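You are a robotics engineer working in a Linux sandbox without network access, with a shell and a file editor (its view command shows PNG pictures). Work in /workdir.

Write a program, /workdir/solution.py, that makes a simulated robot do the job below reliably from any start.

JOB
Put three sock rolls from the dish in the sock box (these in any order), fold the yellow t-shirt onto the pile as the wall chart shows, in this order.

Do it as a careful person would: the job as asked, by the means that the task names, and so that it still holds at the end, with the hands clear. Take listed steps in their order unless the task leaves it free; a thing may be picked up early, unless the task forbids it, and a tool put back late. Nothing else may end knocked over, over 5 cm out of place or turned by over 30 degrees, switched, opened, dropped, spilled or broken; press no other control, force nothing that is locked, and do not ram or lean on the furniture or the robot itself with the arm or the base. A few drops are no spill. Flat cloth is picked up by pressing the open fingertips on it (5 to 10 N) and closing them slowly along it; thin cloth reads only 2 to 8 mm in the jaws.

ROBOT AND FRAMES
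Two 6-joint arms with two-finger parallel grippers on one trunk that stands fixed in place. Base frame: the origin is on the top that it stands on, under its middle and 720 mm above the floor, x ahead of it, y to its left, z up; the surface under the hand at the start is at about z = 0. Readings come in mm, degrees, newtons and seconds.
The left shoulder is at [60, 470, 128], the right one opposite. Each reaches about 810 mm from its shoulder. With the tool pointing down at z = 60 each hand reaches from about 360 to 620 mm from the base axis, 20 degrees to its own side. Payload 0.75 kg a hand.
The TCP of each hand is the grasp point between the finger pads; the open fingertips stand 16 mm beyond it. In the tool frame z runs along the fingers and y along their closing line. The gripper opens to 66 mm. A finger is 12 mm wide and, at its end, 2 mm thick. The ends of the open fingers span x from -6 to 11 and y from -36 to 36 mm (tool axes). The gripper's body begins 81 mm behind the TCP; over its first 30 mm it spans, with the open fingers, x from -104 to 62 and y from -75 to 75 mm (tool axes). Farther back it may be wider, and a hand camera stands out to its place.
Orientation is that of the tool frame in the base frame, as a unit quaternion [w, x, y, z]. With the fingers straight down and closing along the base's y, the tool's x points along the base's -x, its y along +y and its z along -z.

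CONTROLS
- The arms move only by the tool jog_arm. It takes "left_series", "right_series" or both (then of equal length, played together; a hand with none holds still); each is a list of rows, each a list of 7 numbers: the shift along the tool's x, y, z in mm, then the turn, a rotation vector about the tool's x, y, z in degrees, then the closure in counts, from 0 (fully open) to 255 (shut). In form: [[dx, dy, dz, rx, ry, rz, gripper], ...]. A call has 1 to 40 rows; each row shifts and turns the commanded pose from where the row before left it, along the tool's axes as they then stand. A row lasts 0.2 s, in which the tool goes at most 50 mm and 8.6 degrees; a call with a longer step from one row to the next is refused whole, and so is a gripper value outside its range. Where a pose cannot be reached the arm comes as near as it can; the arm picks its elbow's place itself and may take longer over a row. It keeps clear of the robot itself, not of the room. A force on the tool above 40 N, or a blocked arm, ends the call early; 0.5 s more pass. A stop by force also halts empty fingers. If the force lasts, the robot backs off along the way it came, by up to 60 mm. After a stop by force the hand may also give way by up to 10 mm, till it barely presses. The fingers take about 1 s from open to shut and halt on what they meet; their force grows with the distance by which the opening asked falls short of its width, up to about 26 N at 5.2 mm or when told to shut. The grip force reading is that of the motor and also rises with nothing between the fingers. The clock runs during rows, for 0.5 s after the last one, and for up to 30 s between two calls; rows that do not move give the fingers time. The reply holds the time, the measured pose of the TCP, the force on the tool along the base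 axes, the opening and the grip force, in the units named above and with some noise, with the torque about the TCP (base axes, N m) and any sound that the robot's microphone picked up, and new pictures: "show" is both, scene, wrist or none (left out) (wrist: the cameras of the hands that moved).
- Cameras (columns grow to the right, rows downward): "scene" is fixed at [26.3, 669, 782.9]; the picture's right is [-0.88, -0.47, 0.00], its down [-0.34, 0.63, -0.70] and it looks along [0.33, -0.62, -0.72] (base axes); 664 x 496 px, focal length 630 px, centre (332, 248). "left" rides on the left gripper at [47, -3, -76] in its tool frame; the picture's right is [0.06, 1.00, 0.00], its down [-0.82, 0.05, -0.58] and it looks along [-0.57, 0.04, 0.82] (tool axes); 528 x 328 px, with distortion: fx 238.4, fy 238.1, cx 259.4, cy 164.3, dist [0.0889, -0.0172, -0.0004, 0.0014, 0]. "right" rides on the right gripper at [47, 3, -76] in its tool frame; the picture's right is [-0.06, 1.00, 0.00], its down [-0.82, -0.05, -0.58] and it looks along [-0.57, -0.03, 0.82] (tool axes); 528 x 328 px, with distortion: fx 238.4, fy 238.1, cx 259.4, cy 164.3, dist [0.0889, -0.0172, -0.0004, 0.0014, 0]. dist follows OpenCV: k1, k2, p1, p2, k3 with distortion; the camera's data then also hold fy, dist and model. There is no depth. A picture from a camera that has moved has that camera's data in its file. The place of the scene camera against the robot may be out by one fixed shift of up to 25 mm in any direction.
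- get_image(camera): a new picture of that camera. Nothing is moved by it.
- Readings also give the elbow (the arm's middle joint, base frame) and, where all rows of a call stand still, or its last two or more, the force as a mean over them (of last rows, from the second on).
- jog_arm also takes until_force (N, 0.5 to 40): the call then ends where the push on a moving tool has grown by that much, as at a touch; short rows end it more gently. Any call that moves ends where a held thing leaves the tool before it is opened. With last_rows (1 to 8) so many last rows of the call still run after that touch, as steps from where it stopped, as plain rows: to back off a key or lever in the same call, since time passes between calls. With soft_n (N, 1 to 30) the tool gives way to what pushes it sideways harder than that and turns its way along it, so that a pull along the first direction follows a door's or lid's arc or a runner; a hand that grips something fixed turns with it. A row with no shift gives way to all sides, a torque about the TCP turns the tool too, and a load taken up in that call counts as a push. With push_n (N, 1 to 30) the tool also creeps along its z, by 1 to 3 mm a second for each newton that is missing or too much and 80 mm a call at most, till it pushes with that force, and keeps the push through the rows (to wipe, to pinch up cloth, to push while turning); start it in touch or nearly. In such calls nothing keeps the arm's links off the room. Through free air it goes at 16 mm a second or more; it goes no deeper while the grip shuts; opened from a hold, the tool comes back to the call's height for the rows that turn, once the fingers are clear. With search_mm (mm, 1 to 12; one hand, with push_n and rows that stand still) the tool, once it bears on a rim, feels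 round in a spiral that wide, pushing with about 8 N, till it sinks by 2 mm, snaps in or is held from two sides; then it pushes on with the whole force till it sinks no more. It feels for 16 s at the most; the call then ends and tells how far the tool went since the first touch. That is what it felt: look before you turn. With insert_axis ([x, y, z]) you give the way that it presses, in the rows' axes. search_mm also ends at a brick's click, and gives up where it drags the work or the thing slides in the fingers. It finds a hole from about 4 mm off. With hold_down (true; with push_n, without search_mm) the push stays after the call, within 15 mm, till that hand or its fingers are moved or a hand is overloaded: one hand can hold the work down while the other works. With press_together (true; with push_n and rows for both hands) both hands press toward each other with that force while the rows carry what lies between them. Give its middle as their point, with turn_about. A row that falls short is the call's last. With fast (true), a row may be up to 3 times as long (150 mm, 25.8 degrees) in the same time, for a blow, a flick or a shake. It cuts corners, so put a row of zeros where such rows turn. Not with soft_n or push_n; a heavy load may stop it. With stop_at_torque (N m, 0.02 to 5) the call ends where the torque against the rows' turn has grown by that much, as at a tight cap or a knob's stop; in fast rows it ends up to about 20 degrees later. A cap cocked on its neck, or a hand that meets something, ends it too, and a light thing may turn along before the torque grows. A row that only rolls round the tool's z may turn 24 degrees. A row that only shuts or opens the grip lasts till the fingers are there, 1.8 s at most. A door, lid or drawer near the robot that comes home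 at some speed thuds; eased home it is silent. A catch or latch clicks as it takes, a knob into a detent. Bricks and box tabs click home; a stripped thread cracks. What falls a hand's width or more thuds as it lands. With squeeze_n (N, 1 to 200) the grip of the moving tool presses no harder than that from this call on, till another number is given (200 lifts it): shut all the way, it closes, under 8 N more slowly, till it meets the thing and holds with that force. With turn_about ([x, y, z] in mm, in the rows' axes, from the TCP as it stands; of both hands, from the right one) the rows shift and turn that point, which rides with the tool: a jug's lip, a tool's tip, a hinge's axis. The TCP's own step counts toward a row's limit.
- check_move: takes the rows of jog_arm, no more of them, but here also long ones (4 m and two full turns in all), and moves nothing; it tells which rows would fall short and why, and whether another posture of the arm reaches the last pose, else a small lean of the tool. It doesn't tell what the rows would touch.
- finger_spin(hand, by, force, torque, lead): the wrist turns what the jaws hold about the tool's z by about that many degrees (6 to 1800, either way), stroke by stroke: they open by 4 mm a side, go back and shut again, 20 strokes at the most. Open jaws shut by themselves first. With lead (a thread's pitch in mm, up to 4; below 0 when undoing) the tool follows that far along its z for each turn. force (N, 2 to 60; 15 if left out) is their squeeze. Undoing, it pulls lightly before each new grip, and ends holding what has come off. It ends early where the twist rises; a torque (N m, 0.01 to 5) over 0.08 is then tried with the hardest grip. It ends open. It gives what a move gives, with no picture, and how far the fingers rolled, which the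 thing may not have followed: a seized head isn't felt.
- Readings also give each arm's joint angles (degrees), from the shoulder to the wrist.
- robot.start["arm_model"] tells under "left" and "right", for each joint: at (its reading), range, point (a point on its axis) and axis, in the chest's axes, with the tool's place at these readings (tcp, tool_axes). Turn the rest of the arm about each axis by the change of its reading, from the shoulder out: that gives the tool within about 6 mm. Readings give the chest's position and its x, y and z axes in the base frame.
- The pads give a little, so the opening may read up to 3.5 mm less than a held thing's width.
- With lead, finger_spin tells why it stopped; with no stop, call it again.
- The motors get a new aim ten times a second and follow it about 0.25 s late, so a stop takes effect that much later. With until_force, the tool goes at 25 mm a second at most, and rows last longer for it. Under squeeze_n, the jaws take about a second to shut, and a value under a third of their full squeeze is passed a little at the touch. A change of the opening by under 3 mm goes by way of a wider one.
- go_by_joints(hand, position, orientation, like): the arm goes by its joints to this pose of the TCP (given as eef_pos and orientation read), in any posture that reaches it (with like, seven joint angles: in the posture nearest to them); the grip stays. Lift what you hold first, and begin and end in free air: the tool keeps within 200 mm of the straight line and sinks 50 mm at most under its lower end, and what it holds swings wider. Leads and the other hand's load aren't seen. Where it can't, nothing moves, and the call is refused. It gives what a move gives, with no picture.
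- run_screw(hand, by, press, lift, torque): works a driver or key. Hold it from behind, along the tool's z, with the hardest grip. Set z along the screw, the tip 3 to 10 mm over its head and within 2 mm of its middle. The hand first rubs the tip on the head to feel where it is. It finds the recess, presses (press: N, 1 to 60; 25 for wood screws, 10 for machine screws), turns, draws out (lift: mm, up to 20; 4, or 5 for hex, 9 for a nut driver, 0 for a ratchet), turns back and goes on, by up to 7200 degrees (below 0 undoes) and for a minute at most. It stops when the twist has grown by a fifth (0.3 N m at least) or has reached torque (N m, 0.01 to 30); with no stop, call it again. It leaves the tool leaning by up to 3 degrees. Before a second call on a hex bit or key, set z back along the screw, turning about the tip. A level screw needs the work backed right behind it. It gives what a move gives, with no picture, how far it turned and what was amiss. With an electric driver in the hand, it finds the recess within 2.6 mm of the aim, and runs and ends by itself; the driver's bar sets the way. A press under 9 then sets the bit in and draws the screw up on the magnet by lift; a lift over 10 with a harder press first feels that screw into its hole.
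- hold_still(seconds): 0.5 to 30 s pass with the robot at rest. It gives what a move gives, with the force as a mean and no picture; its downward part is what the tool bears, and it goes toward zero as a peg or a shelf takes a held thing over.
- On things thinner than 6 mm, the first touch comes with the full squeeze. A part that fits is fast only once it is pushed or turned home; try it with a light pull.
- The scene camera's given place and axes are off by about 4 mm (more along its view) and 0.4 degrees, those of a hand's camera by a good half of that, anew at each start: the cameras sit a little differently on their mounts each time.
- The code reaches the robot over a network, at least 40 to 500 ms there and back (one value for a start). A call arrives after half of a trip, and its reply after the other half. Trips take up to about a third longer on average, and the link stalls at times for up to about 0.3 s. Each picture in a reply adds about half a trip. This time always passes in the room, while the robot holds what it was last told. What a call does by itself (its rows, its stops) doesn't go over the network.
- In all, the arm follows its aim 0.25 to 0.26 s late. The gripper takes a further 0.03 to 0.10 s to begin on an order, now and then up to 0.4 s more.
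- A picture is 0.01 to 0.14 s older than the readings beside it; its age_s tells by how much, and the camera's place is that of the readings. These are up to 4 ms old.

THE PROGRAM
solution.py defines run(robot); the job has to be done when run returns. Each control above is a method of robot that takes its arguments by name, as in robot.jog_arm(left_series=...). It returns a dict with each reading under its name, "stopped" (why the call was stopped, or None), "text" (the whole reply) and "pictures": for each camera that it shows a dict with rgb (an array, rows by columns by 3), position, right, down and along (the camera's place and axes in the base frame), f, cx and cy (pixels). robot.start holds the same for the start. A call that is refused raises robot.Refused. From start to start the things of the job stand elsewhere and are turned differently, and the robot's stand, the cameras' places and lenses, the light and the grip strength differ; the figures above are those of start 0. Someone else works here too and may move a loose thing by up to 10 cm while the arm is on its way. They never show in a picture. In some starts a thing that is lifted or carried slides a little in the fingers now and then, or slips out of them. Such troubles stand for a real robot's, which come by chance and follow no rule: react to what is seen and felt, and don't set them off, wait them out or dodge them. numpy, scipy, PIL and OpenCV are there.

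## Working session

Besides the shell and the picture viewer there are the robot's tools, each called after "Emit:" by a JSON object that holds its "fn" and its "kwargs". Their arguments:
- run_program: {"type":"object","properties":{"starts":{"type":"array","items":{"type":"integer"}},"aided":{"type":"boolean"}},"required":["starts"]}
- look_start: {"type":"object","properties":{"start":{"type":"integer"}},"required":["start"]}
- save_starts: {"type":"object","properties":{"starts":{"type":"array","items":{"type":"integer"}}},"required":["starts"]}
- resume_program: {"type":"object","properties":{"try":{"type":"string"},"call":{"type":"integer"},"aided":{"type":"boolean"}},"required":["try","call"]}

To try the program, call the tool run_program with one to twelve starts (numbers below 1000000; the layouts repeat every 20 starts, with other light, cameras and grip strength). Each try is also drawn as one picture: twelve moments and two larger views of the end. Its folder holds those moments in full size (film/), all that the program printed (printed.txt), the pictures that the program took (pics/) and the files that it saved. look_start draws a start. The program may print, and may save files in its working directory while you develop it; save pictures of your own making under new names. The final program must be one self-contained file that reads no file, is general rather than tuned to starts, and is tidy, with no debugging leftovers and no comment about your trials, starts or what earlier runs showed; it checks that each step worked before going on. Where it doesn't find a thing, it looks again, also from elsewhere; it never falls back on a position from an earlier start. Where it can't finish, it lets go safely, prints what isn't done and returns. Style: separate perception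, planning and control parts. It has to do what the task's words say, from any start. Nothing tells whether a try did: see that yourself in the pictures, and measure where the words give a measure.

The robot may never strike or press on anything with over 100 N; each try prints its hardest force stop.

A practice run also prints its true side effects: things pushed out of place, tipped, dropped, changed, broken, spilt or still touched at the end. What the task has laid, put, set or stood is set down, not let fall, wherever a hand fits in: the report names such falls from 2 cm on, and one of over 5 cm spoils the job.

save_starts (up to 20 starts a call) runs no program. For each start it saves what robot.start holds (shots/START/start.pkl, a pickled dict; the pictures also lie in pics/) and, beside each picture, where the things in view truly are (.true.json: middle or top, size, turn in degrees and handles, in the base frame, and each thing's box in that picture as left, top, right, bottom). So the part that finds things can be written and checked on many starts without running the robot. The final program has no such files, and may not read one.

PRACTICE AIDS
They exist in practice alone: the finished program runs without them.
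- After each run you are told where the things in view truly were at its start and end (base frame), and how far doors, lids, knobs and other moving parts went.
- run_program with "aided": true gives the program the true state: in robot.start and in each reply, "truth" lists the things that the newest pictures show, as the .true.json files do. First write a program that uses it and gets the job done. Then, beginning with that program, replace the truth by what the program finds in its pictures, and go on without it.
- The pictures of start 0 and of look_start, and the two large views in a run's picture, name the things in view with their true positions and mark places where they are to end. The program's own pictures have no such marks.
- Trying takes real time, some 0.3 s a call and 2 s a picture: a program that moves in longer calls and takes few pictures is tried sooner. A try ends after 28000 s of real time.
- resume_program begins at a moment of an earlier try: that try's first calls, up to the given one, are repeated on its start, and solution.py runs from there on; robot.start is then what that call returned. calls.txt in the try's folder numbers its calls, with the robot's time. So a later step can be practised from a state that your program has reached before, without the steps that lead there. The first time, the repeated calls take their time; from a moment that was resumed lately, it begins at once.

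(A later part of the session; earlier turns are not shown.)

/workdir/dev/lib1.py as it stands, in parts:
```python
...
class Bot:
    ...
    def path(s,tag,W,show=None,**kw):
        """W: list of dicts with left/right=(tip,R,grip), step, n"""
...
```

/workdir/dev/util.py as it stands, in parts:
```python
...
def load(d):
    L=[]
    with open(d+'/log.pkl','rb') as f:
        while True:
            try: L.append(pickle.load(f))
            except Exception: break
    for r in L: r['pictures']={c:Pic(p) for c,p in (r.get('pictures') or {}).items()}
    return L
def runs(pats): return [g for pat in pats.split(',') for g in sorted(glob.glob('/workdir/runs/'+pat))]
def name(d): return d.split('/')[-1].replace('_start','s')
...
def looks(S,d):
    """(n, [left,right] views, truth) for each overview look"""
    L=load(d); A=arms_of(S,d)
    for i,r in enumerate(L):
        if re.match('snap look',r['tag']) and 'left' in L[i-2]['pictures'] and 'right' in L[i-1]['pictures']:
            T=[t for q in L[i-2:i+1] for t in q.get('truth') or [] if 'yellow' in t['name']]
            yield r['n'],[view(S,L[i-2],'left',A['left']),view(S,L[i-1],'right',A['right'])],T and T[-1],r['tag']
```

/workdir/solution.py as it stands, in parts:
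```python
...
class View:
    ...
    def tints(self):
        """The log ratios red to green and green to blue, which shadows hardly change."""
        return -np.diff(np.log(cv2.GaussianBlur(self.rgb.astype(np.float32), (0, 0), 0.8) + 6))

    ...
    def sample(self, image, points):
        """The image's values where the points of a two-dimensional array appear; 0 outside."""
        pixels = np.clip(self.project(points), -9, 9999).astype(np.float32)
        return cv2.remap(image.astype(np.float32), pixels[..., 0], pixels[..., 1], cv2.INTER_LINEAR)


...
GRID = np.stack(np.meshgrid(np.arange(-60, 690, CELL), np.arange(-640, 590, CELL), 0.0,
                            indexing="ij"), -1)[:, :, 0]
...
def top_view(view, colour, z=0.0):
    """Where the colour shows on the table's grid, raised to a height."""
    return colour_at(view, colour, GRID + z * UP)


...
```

View /workdir/tmp/m.png

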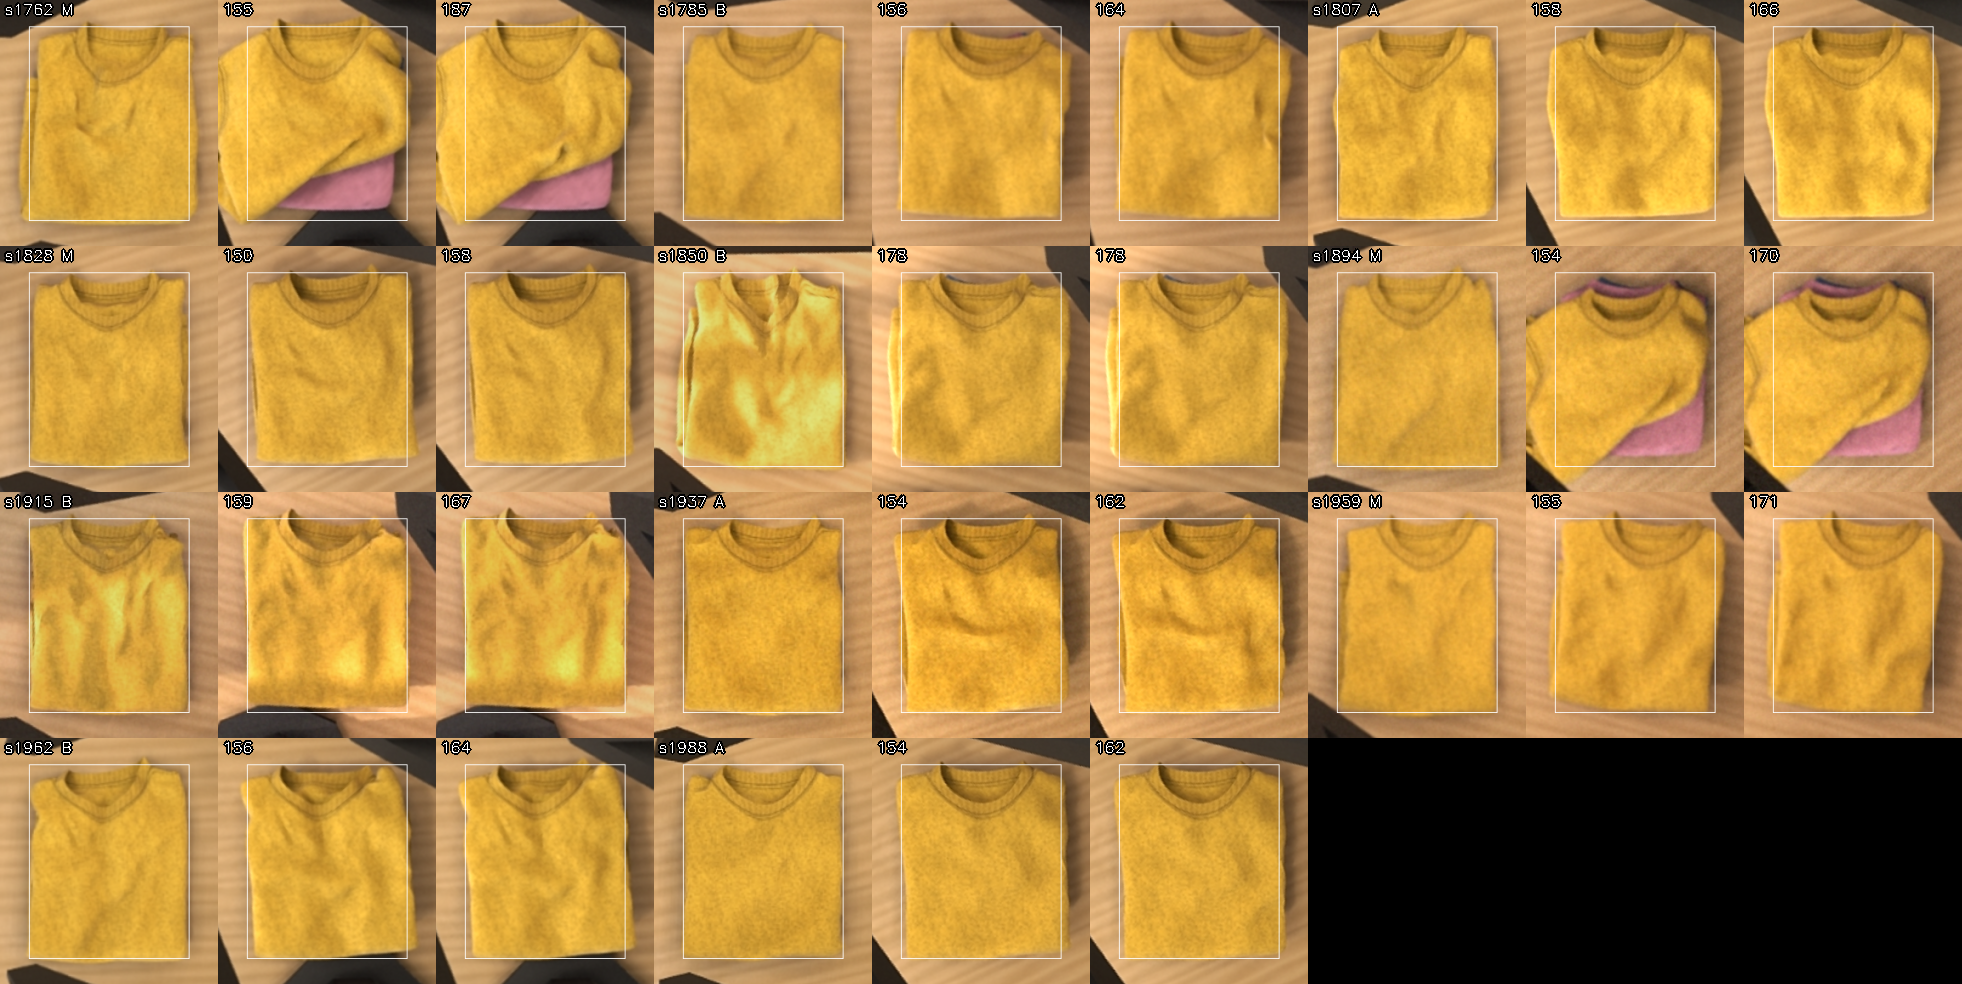

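```bash
cd /workdir && for s in 1762 1894; do grep "scoop\|stack.stack\|grip_side\|SCOOP\|stack.withdraw\|force" runs/033_start$s/log.txt | sed 's/| l[^|]*//' | cut -c1-200; done; for d in runs/03[013]_*; do echo $d $(grep SCOOP $d/log.txt) $(grep "grip_side.scoop r9\|stack.stack" $d/log.txt | sed 's/.* e/e/'); done; grep -n "TROUBLE\|MISSED\|hem \|body\|LIE\|SNAG" runs/033_start1873/log.txt | cut -c1-120
```

```text
144 scoop.settle r4 t298.5 real1315  | r [ 292 -152   40] e[-1  1  3] F[1 0 3] w42.3
145 grip_side.scoop r7 t300.8 real1330  | r [ 294 -149    7] e[1 2 4] F[-2 -2 14] w42.5
146 grip_side.scoop r9 t303.5 real1358  | r [ 298 -135    8] e[3 5 5] F[ 2  2 13] w7.7
147 stack.grip_side r2 t304.8 real1372  | r [ 300 -135   19] e[ 3 -1 -1] F[ 3  5 -3] w6.5
SCOOP 6.5 [  3.7 -70. ]
148 fold_and_stack.stack r33 t312.3 real1447  | r [ 294 -509   66] e[2 2 0] F[1 0 3] w6.1
149 stack.withdraw r8 t314.8 real1471  | r [ 291 -524  133] e[-1  0 -3] F[ 0 -1 -4] w27.7
138 scoop.settle r4 t305.7 real1328  | r [ 392 -142   37] e[-2 -1  0] F[2 2 4] w41.3
139 grip_side.scoop r7 t308.1 real1343  | r [ 395 -138    7] e[1 1 3] F[ 0 -2 14] w41.6
140 grip_side.scoop r9 t309.7 real1361 stopped in row 3 (right hand): the force on the tool passed its limit  | r [ 394 -138    7] e[-3 -9  3] F[-1  1  4] w22.8
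141 grip_side.withdraw r8 t312.9 real1385  | r [ 388 -165   84] e[ 0 -3  7] F[-7 -6 -2] w23.4
143 scoop.settle r4 t317.7 real1393  | r [ 393 -138   37] e[-1  1 -1] F[1 1 3] w49.3
144 grip_side.scoop r7 t320.1 real1417  | r [ 397 -134   13] e[2 3 8] F[ 1  0 13] w49.0
145 grip_side.scoop r9 t322.9 real1450  | r [ 400 -119    9] e[3 4 5] F[ 4  0 12] w7.3
146 stack.grip_side r2 t324.3 real1468  | r [ 399 -119   19] e[-1  0 -1] F[ 6  4 -2] w6.6
SCOOP 6.6 [ -1.4 -57.3]
147 fold_and_stack.stack r37 t332.8 real1561  | r [ 368 -484   65] e[-1  2 -1] F[2 0 2] w6.6
148 stack.withdraw r8 t335.4 real1582  | r [ 360 -497  133] e[-3 -1 -3] F[ 0  0 -4] w28.0
runs/030_start1282 SCOOP 6.5 [ 1. -63.4] e[2 3 2] F[ 2 1 11] w7.8 e[0 2 0] F[-5 3 -2] w6.5
runs/030_start1310 SCOOP 7.7 [ 0.2 -65.1] e[1 3 5] F[1 1 9] w8.6 e[-2 2 2] F[-6 3 -1] w7.2
runs/030_start1335 SCOOP 8.3 [ -2.9 -59.6] e[0 3 5] F[0 0 9] w9.3 e[-3 1 1] F[-5 2 0] w8.3
runs/030_start1359 SCOOP 6.1 [ 1.8 -67.4] e[3 2 3] F[1 0 8] w7.1 e[-1 1 2] F[-6 3 -1] w4.8
runs/030_start1374 SCOOP 7.1 [ 2.5 -60.8] e[3 5 7] F[ 4 1 13] w8.1 e[ 0 1 -1] F[ 5 -1 1] w6.7
runs/030_start1387 SCOOP 6.7 [ -3.2 -66.8] e[0 2 1] F[ 4 1 10] w7.2 e[-4 3 1] F[0 1 1] w6.5
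runs/030_start1408 SCOOP 7.1 [ 0.3 -67.8] e[3 5 6] F[ 2 1 13] w7.8 e[0 2 0] F[1 1 0] w7.1
runs/030_start1425 SCOOP 6.5 [ -0.5 -61.9] e[1 3 4] F[ 3 0 10] w7.1 e[-1 1 1] F[-4 3 0] w5.0
runs/030_start1457 SCOOP 6.6 [ 4.1 -67.1] e[4 1 3] F[ 3 1 10] w7.3 e[ 3 -1 3] F[0 0 2] w6.4
runs/030_start1462 SCOOP 6.8 [ 1.4 -79.3] e[1 2 2] F[2 0 5] w7.0 e[0 2 2] F[-5 3 -2] w6.0
runs/030_start1494 SCOOP 7.4 [ 4.5 -69.3] e[4 2 4] F[ 3 1 11] w8.1 e[5 0 2] F[5 0 0] w7.0
runs/030_start1510 SCOOP 7.6 [ 0.8 -64.3] e[2 3 5] F[ 0 0 10] w7.9 e[-2 1 1] F[-5 3 -1] w7.5
runs/031_start1520 SCOOP 6.5 [ 1.7 -77.5] e[3 1 2] F[ 3 1 11] w6.8 e[ 2 0 -1] F[ 5 -1 0] w6.5
runs/031_start1541 SCOOP 6.8 [ 1.4 -70.6] e[1 3 2] F[1 1 4] w7.1 e[-1 4 4] F[-7 2 1] w6.5
runs/031_start1563 SCOOP 7.8 [ 0.1 -60.8] e[2 3 5] F[ 4 1 13] w8.2 e[-4 1 1] F[-6 3 0] w7.8
runs/031_start1584 SCOOP 6.8 [ 0.8 -64.6] e[2 2 1] F[3 1 9] w7.7 e[ 0 0 -1] F[-4 3 -1] w6.7
runs/031_start1606 SCOOP 7.0 [ -2.1 -72.8] e[-1 4 4] F[2 1 9] w7.3 e[-1 2 5] F[-4 2 -1] w7.0
runs/031_start1629 SCOOP 6.6 [ 0.5 -72.7] e[2 2 3] F[ 2 1 10] w7.7 e[-1 1 2] F[ 0 -1 -4] w6.6
runs/031_start1651 SCOOP 6.8 [ 1. -71.9] e[3 3 5] F[0 0 9] w8.0 e[-1 3 5] F[ 5 -2 0] w6.4
runs/031_start1672 SCOOP 6.8 [ -2.7 -65. ] e[0 4 4] F[ 3 1 11] w8.3 e[0 0 0] F[1 1 2] w6.5
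runs/031_start1693 SCOOP 6.3 [ -0.5 -61.1] e[2 3 4] F[4 1 9] w6.9 e[-4 1 -1] F[-7 3 -1] w4.8
runs/031_start1716 SCOOP 6.5 [ 1.6 -68.3] e[2 2 3] F[2 0 7] w6.8 e[0 1 2] F[-6 3 -1] w6.1
runs/031_start1738 SCOOP 7.4 [ 1.6 -61.2] e[3 4 1] F[ 4 1 10] w8.4 e[-4 3 5] F[-6 2 1] w7.3
runs/031_start1742 SCOOP 6.6 [ -0.4 -65.5] e[2 2 4] F[3 1 9] w7.0 e[-1 0 0] F[-5 3 -2] w5.1
runs/033_start1762 SCOOP 6.5 [ 3.7 -70. ] e[3 5 5] F[ 2 2 13] w7.7 e[2 2 0] F[1 0 3] w6.1
runs/033_start1785 SCOOP 6.9 [ -1.8 -67. ] e[0 2 3] F[2 0 9] w7.8 e[0 1 1] F[0 0 3] w6.6
runs/033_start1807 SCOOP 7.5 [ 0.4 -62.3] e[3 3 4] F[ 2 1 12] w8.1 e[1 0 1] F[0 0 3] w6.7
runs/033_start1828 SCOOP 6.5 [ 4.1 -75.6] e[ 3 -1 1] F[ 3 1 10] w7.5 e[ 1 -3 1] F[1 0 3] w6.2
runs/033_start1850 SCOOP 6.5 [ 0.3 -72.8] e[1 2 2] F[1 0 6] w6.8 e[-1 2 4] F[2 0 3] w6.5
runs/033_start1873
runs/033_start1894 SCOOP 6.6 [ -1.4 -57.3] e[-3 -9 3] F[-1 1 4] w22.8 e[3 4 5] F[ 4 0 12] w7.3 e[-1 2 -1] F[2 0 2] w6.6
runs/033_start1915 SCOOP 7.1 [ 0.7 -62.6] e[2 2 3] F[0 0 8] w7.5 e[-2 2 3] F[-4 1 0] w6.8
runs/033_start1937 SCOOP 7.0 [ 2.7 -62.7] e[3 3 5] F[ 2 1 13] w7.7 e[-1 1 3] F[1 0 3] w6.2
runs/033_start1959 SCOOP 7.0 [ 0.4 -65.3] e[1 1 2] F[0 0 6] w7.5 e[-1 2 4] F[-7 2 0] w6.5
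runs/033_start1962 SCOOP 6.5 [ 0.5 -62.3] e[2 2 5] F[4 1 9] w7.0 e[-1 2 2] F[1 0 2] w6.2
runs/033_start1988 SCOOP 7.3 [ 0.4 -64.1] e[2 3 5] F[ 2 0 13] w7.7 e[0 0 0] F[1 0 2] w7.0
39:hem None 6536.0
53:hem None 8780.0
64:TROUBLE the hold has slipped
74:hem None 21224.0
92:hem None 66592.0
93:TROUBLE there is no room to take hold of the shirt
99:hem None 66380.0
117:hem None 94496.0
135:hem None 81036.0
153:hem None 110248.0
171:hem (np.float64(4.5), array([153.9, -58.6,   0. ]), -6) 115924.0
172:body [147.5 -61.4   0. ] -4.0 7.5 0.4
173:LIE [136.2 -73.4   0. ] 0
191:hem (np.float64(4.4), array([263.1, -59.5,   0. ]), -3) 96584.0
208:hem (np.float64(3.9), array([152.2, -57.6,   0. ]), -4) 120956.0
209:body [148.8 -56.7   0. ] -4.1 5.6 0.42
210:LIE [140.1 -63.2   0. ] 0
```

```bash
cd /workdir && python3 dev/show.py '033_start1873' 4 0.85 'left:spread.look img:0:4' 'right:spread.look img:0:4' 'scene:snap look:0:4'; grep -n "calib" runs/033_start1873/log.txt; python3 - <<'E'
import pickle,numpy as np
print(np.array(pickle.load(open('/workdir/runs/033_start1873/state.pkl','rb'))['arms'])[:,12:])
E
```

```text
4
33:calib 7047 [-0.3  0.4 -0.3 -0.  -0.1  2.7 -0.  -0.  -0.  -0.7 -0.2 -0.7] [ 0.7  0.1  0.2 -2.3 -0.2  1.   0.2  0.2  0.1  2.7  0.5 -3.6]
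[[0.2654314  0.40118194]
 [0.28249225 0.38790315]]
```

View /workdir/tmp/m.png

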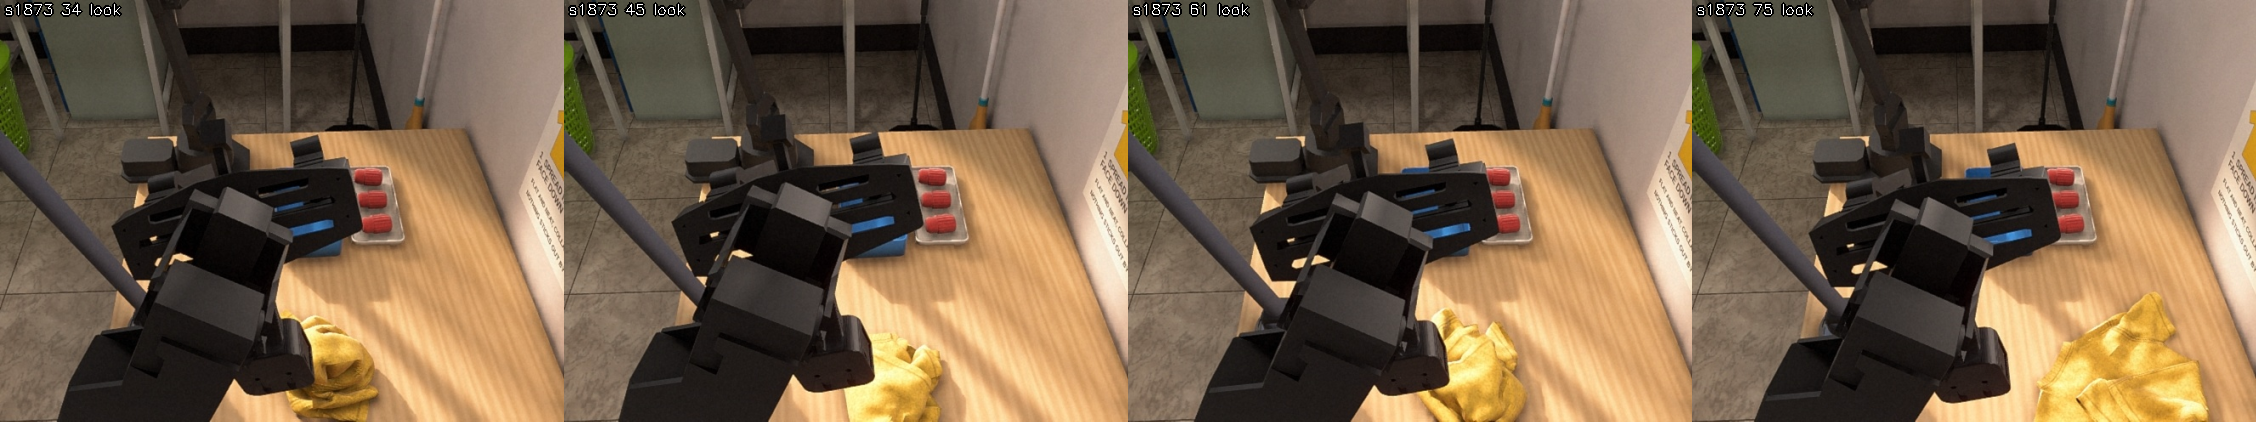

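```bash
cd /workdir && cat > dev/masks.py <<'E'
import sys; sys.path.insert(0,'/workdir/dev')
from util import *
import solution as S
rows=[]
for d in runs(sys.argv[1]):
    X=list(looks(S,d))
    for k in eval(sys.argv[2]):
        n,V,T,tag=X[k]; t=[]
        for v in V:
            im=v.sample(v.rgb[...,::-1],S.GRID[60:,150:450]+4*S.UP).astype(np.uint8); m=S.top_view(v,'yellow',4)[60:,150:450]
            cs,_=cv2.findContours((m>0).astype(np.uint8),cv2.RETR_LIST,cv2.CHAIN_APPROX_NONE); cv2.drawContours(im,cs,-1,(255,0,0),1)
            m=S.top_view(v,'neither shirt nor table',4)[60:,150:450]; im[m>0]=(255,0,255)
            t.append(im[::-1,::-1])
        rows.append(np.hstack(t))
while len(rows)%3: rows.append(rows[0]*0)
cv2.imwrite('tmp/m.png',np.vstack([np.hstack(rows[i:i+3]) for i in range(0,len(rows),3)]))
E
python3 dev/masks.py '033_start1873,033_start1850,033_start1915' '[0,1,-2]'
```

```text
(no output)
```

View /workdir/tmp/m.png

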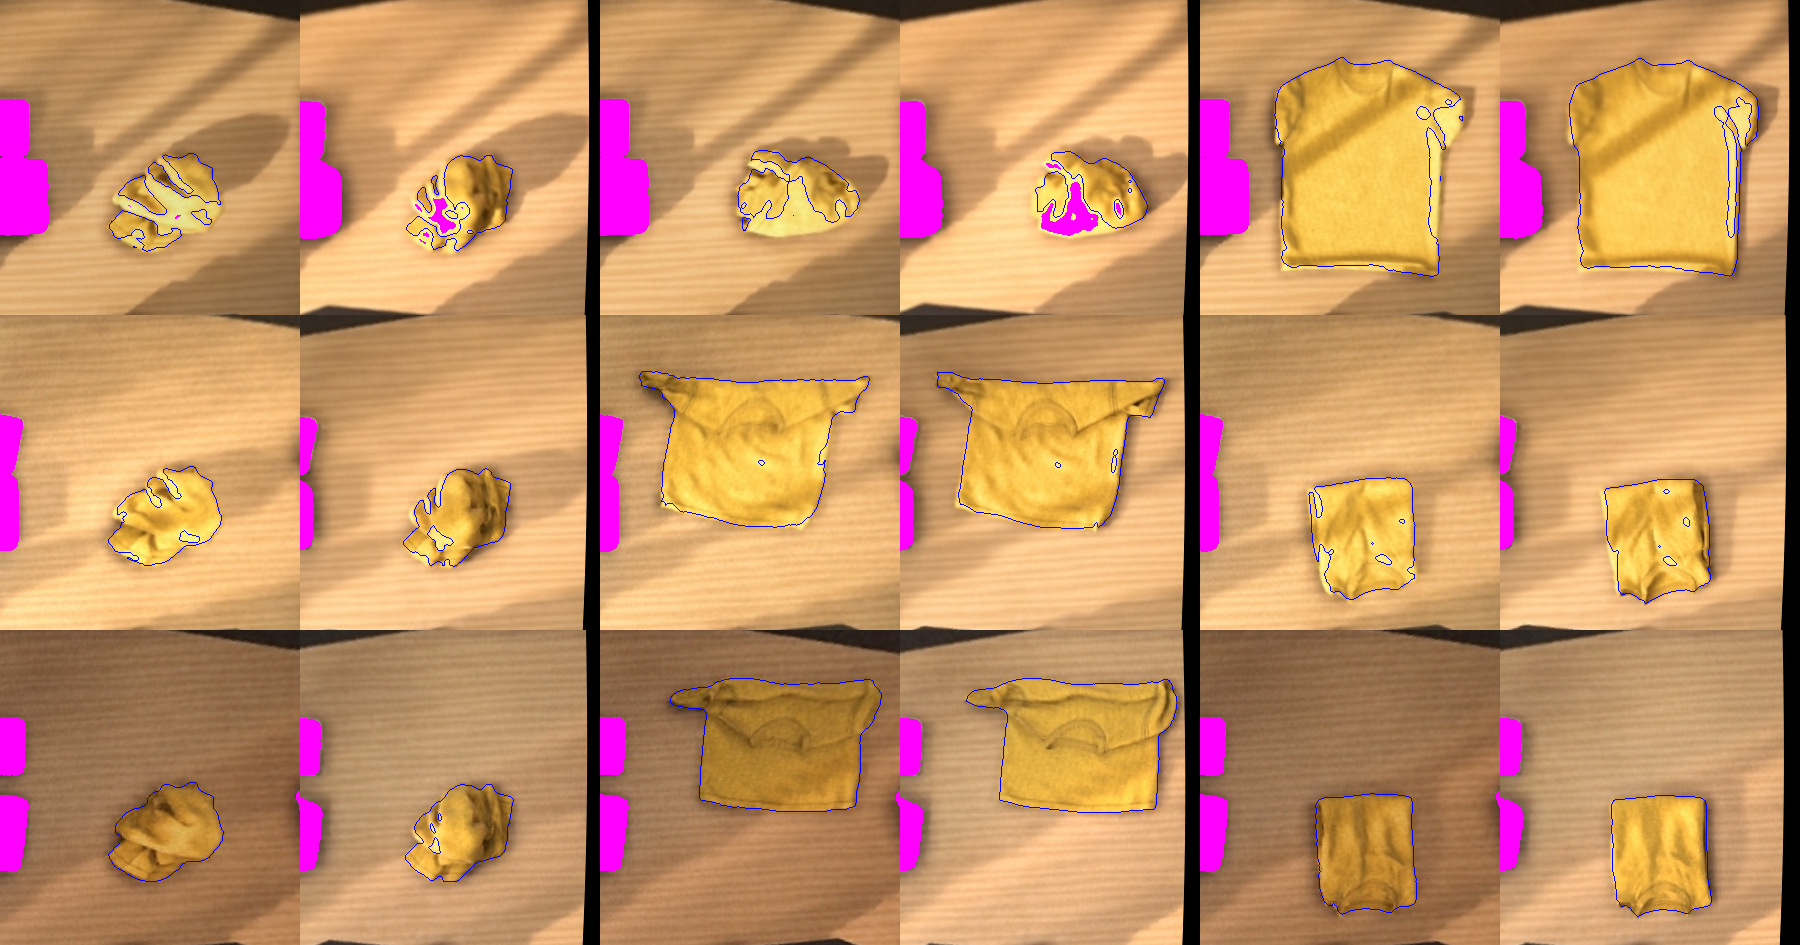

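```bash
cd /workdir && cat > dev/tint.py <<'E'
import sys; sys.path.insert(0,'/workdir/dev')
from util import *
import solution as S
from concurrent.futures import ProcessPoolExecutor
def bright(d):
    try: n,V,T,tag=next(looks(S,d))
    except Exception: return 0,d
    return max(np.percentile(v.sample(v.rgb[...,1],S.GRID[100:340,190:420]),97) for v in V),d
if __name__=='__main__':
    with ProcessPoolExecutor(8) as ex: R=sorted(ex.map(bright,runs('0[123]*')),reverse=True)
    print(len(R),[(int(b),name(d)) for b,d in R[:30]],[(int(b),name(d)) for b,d in R if b][-6:])
E
python3 dev/tint.py
cat > dev/tint2.py <<'E'
import sys; sys.path.insert(0,'/workdir/dev')
from util import *
import solution as S
rows=[]
for d in runs(sys.argv[1]):
    X=list(looks(S,d)); t=[]
    for h in (0,1):
        a=np.full((300,400,3),40,np.uint8); b=a.copy()
        for n,V,T,tag in X:
            v=V[h]; G=S.GRID[90:350,190:400]+4*S.UP
            im=v.sample(v.rgb,G).reshape(-1,3); r,y=(v.sample(v.tints(),G)-v.arm.table_tint).reshape(-1,2).T; k=im[:,1]>150
            a[np.clip(150-r*400,0,299).astype(int)[k],np.clip(130+y*250,0,399).astype(int)[k]]=im[k,::-1]
            b[np.clip(270-im[:,1],0,299).astype(int),np.clip(130+y*250,0,399).astype(int)]=im[:,::-1]
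        for m in(a,b): m[:,130]=128; m[:,197]=(255,0,0)
        a[150]=128; a[190]=90; a[230]=90; b[70]=128; b[15]=128
        t+=[a,b]
    rows.append(np.hstack(t))
cv2.imwrite('tmp/m.png',np.vstack(rows))
E
python3 dev/tint2.py '033_start1873,033_start1850,033_start1915'
```

```text
167 [(250, '019s97'), (242, '012s58'), (242, '011s58'), (228, '033s1873'), (225, '018s88'), (225, '030s1310'), (224, '033s1850'), (224, '023s935'), (217, '021s615'), (215, '026s1217'), (210, '020s328'), (206, '017s71'), (205, '011s55'), (200, '020s370'), (199, '012s54'), (199, '011s54'), (195, '018s84'), (195, '017s72'), (194, '026s1272'), (194, '020s477'), (192, '033s1828'), (192, '012s52'), (192, '019s102'), (191, '011s52'), (189, '033s1988'), (189, '018s93'), (189, '030s1359'), (188, '019s104'), (188, '021s719'), (187, '021s659')] [(135, '022s745'), (133, '033s1762'), (131, '020s383'), (128, '017s69'), (125, '031s1738'), (120, '033s1937')]
```

View /workdir/tmp/m.png

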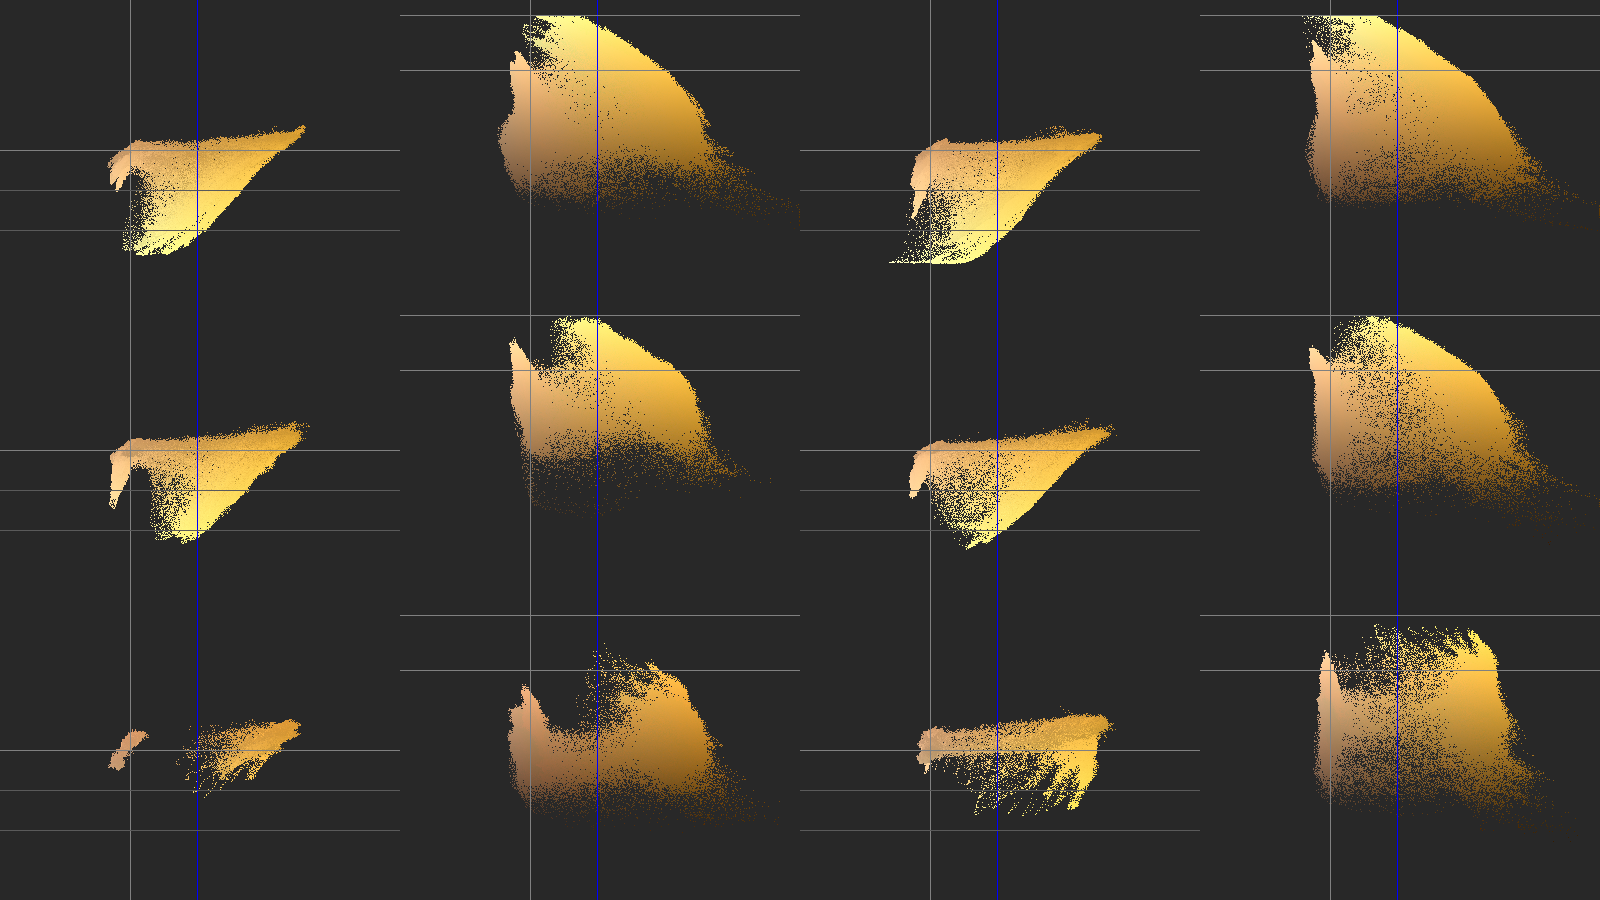

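```bash
cd /workdir && sed -i 's/^        t+=\[a,b\]/        g=np.arange(150,256); b[270-g,(130+250*np.interp(g,[190,255],[0.27,0.0])).astype(int)]=(0,0,255)\n        t+=[a,b]/' dev/tint2.py && python3 dev/tint2.py '019_start97,012_start58,018_start88,030_start1310,023_start935'
```

```text
(no output)
```

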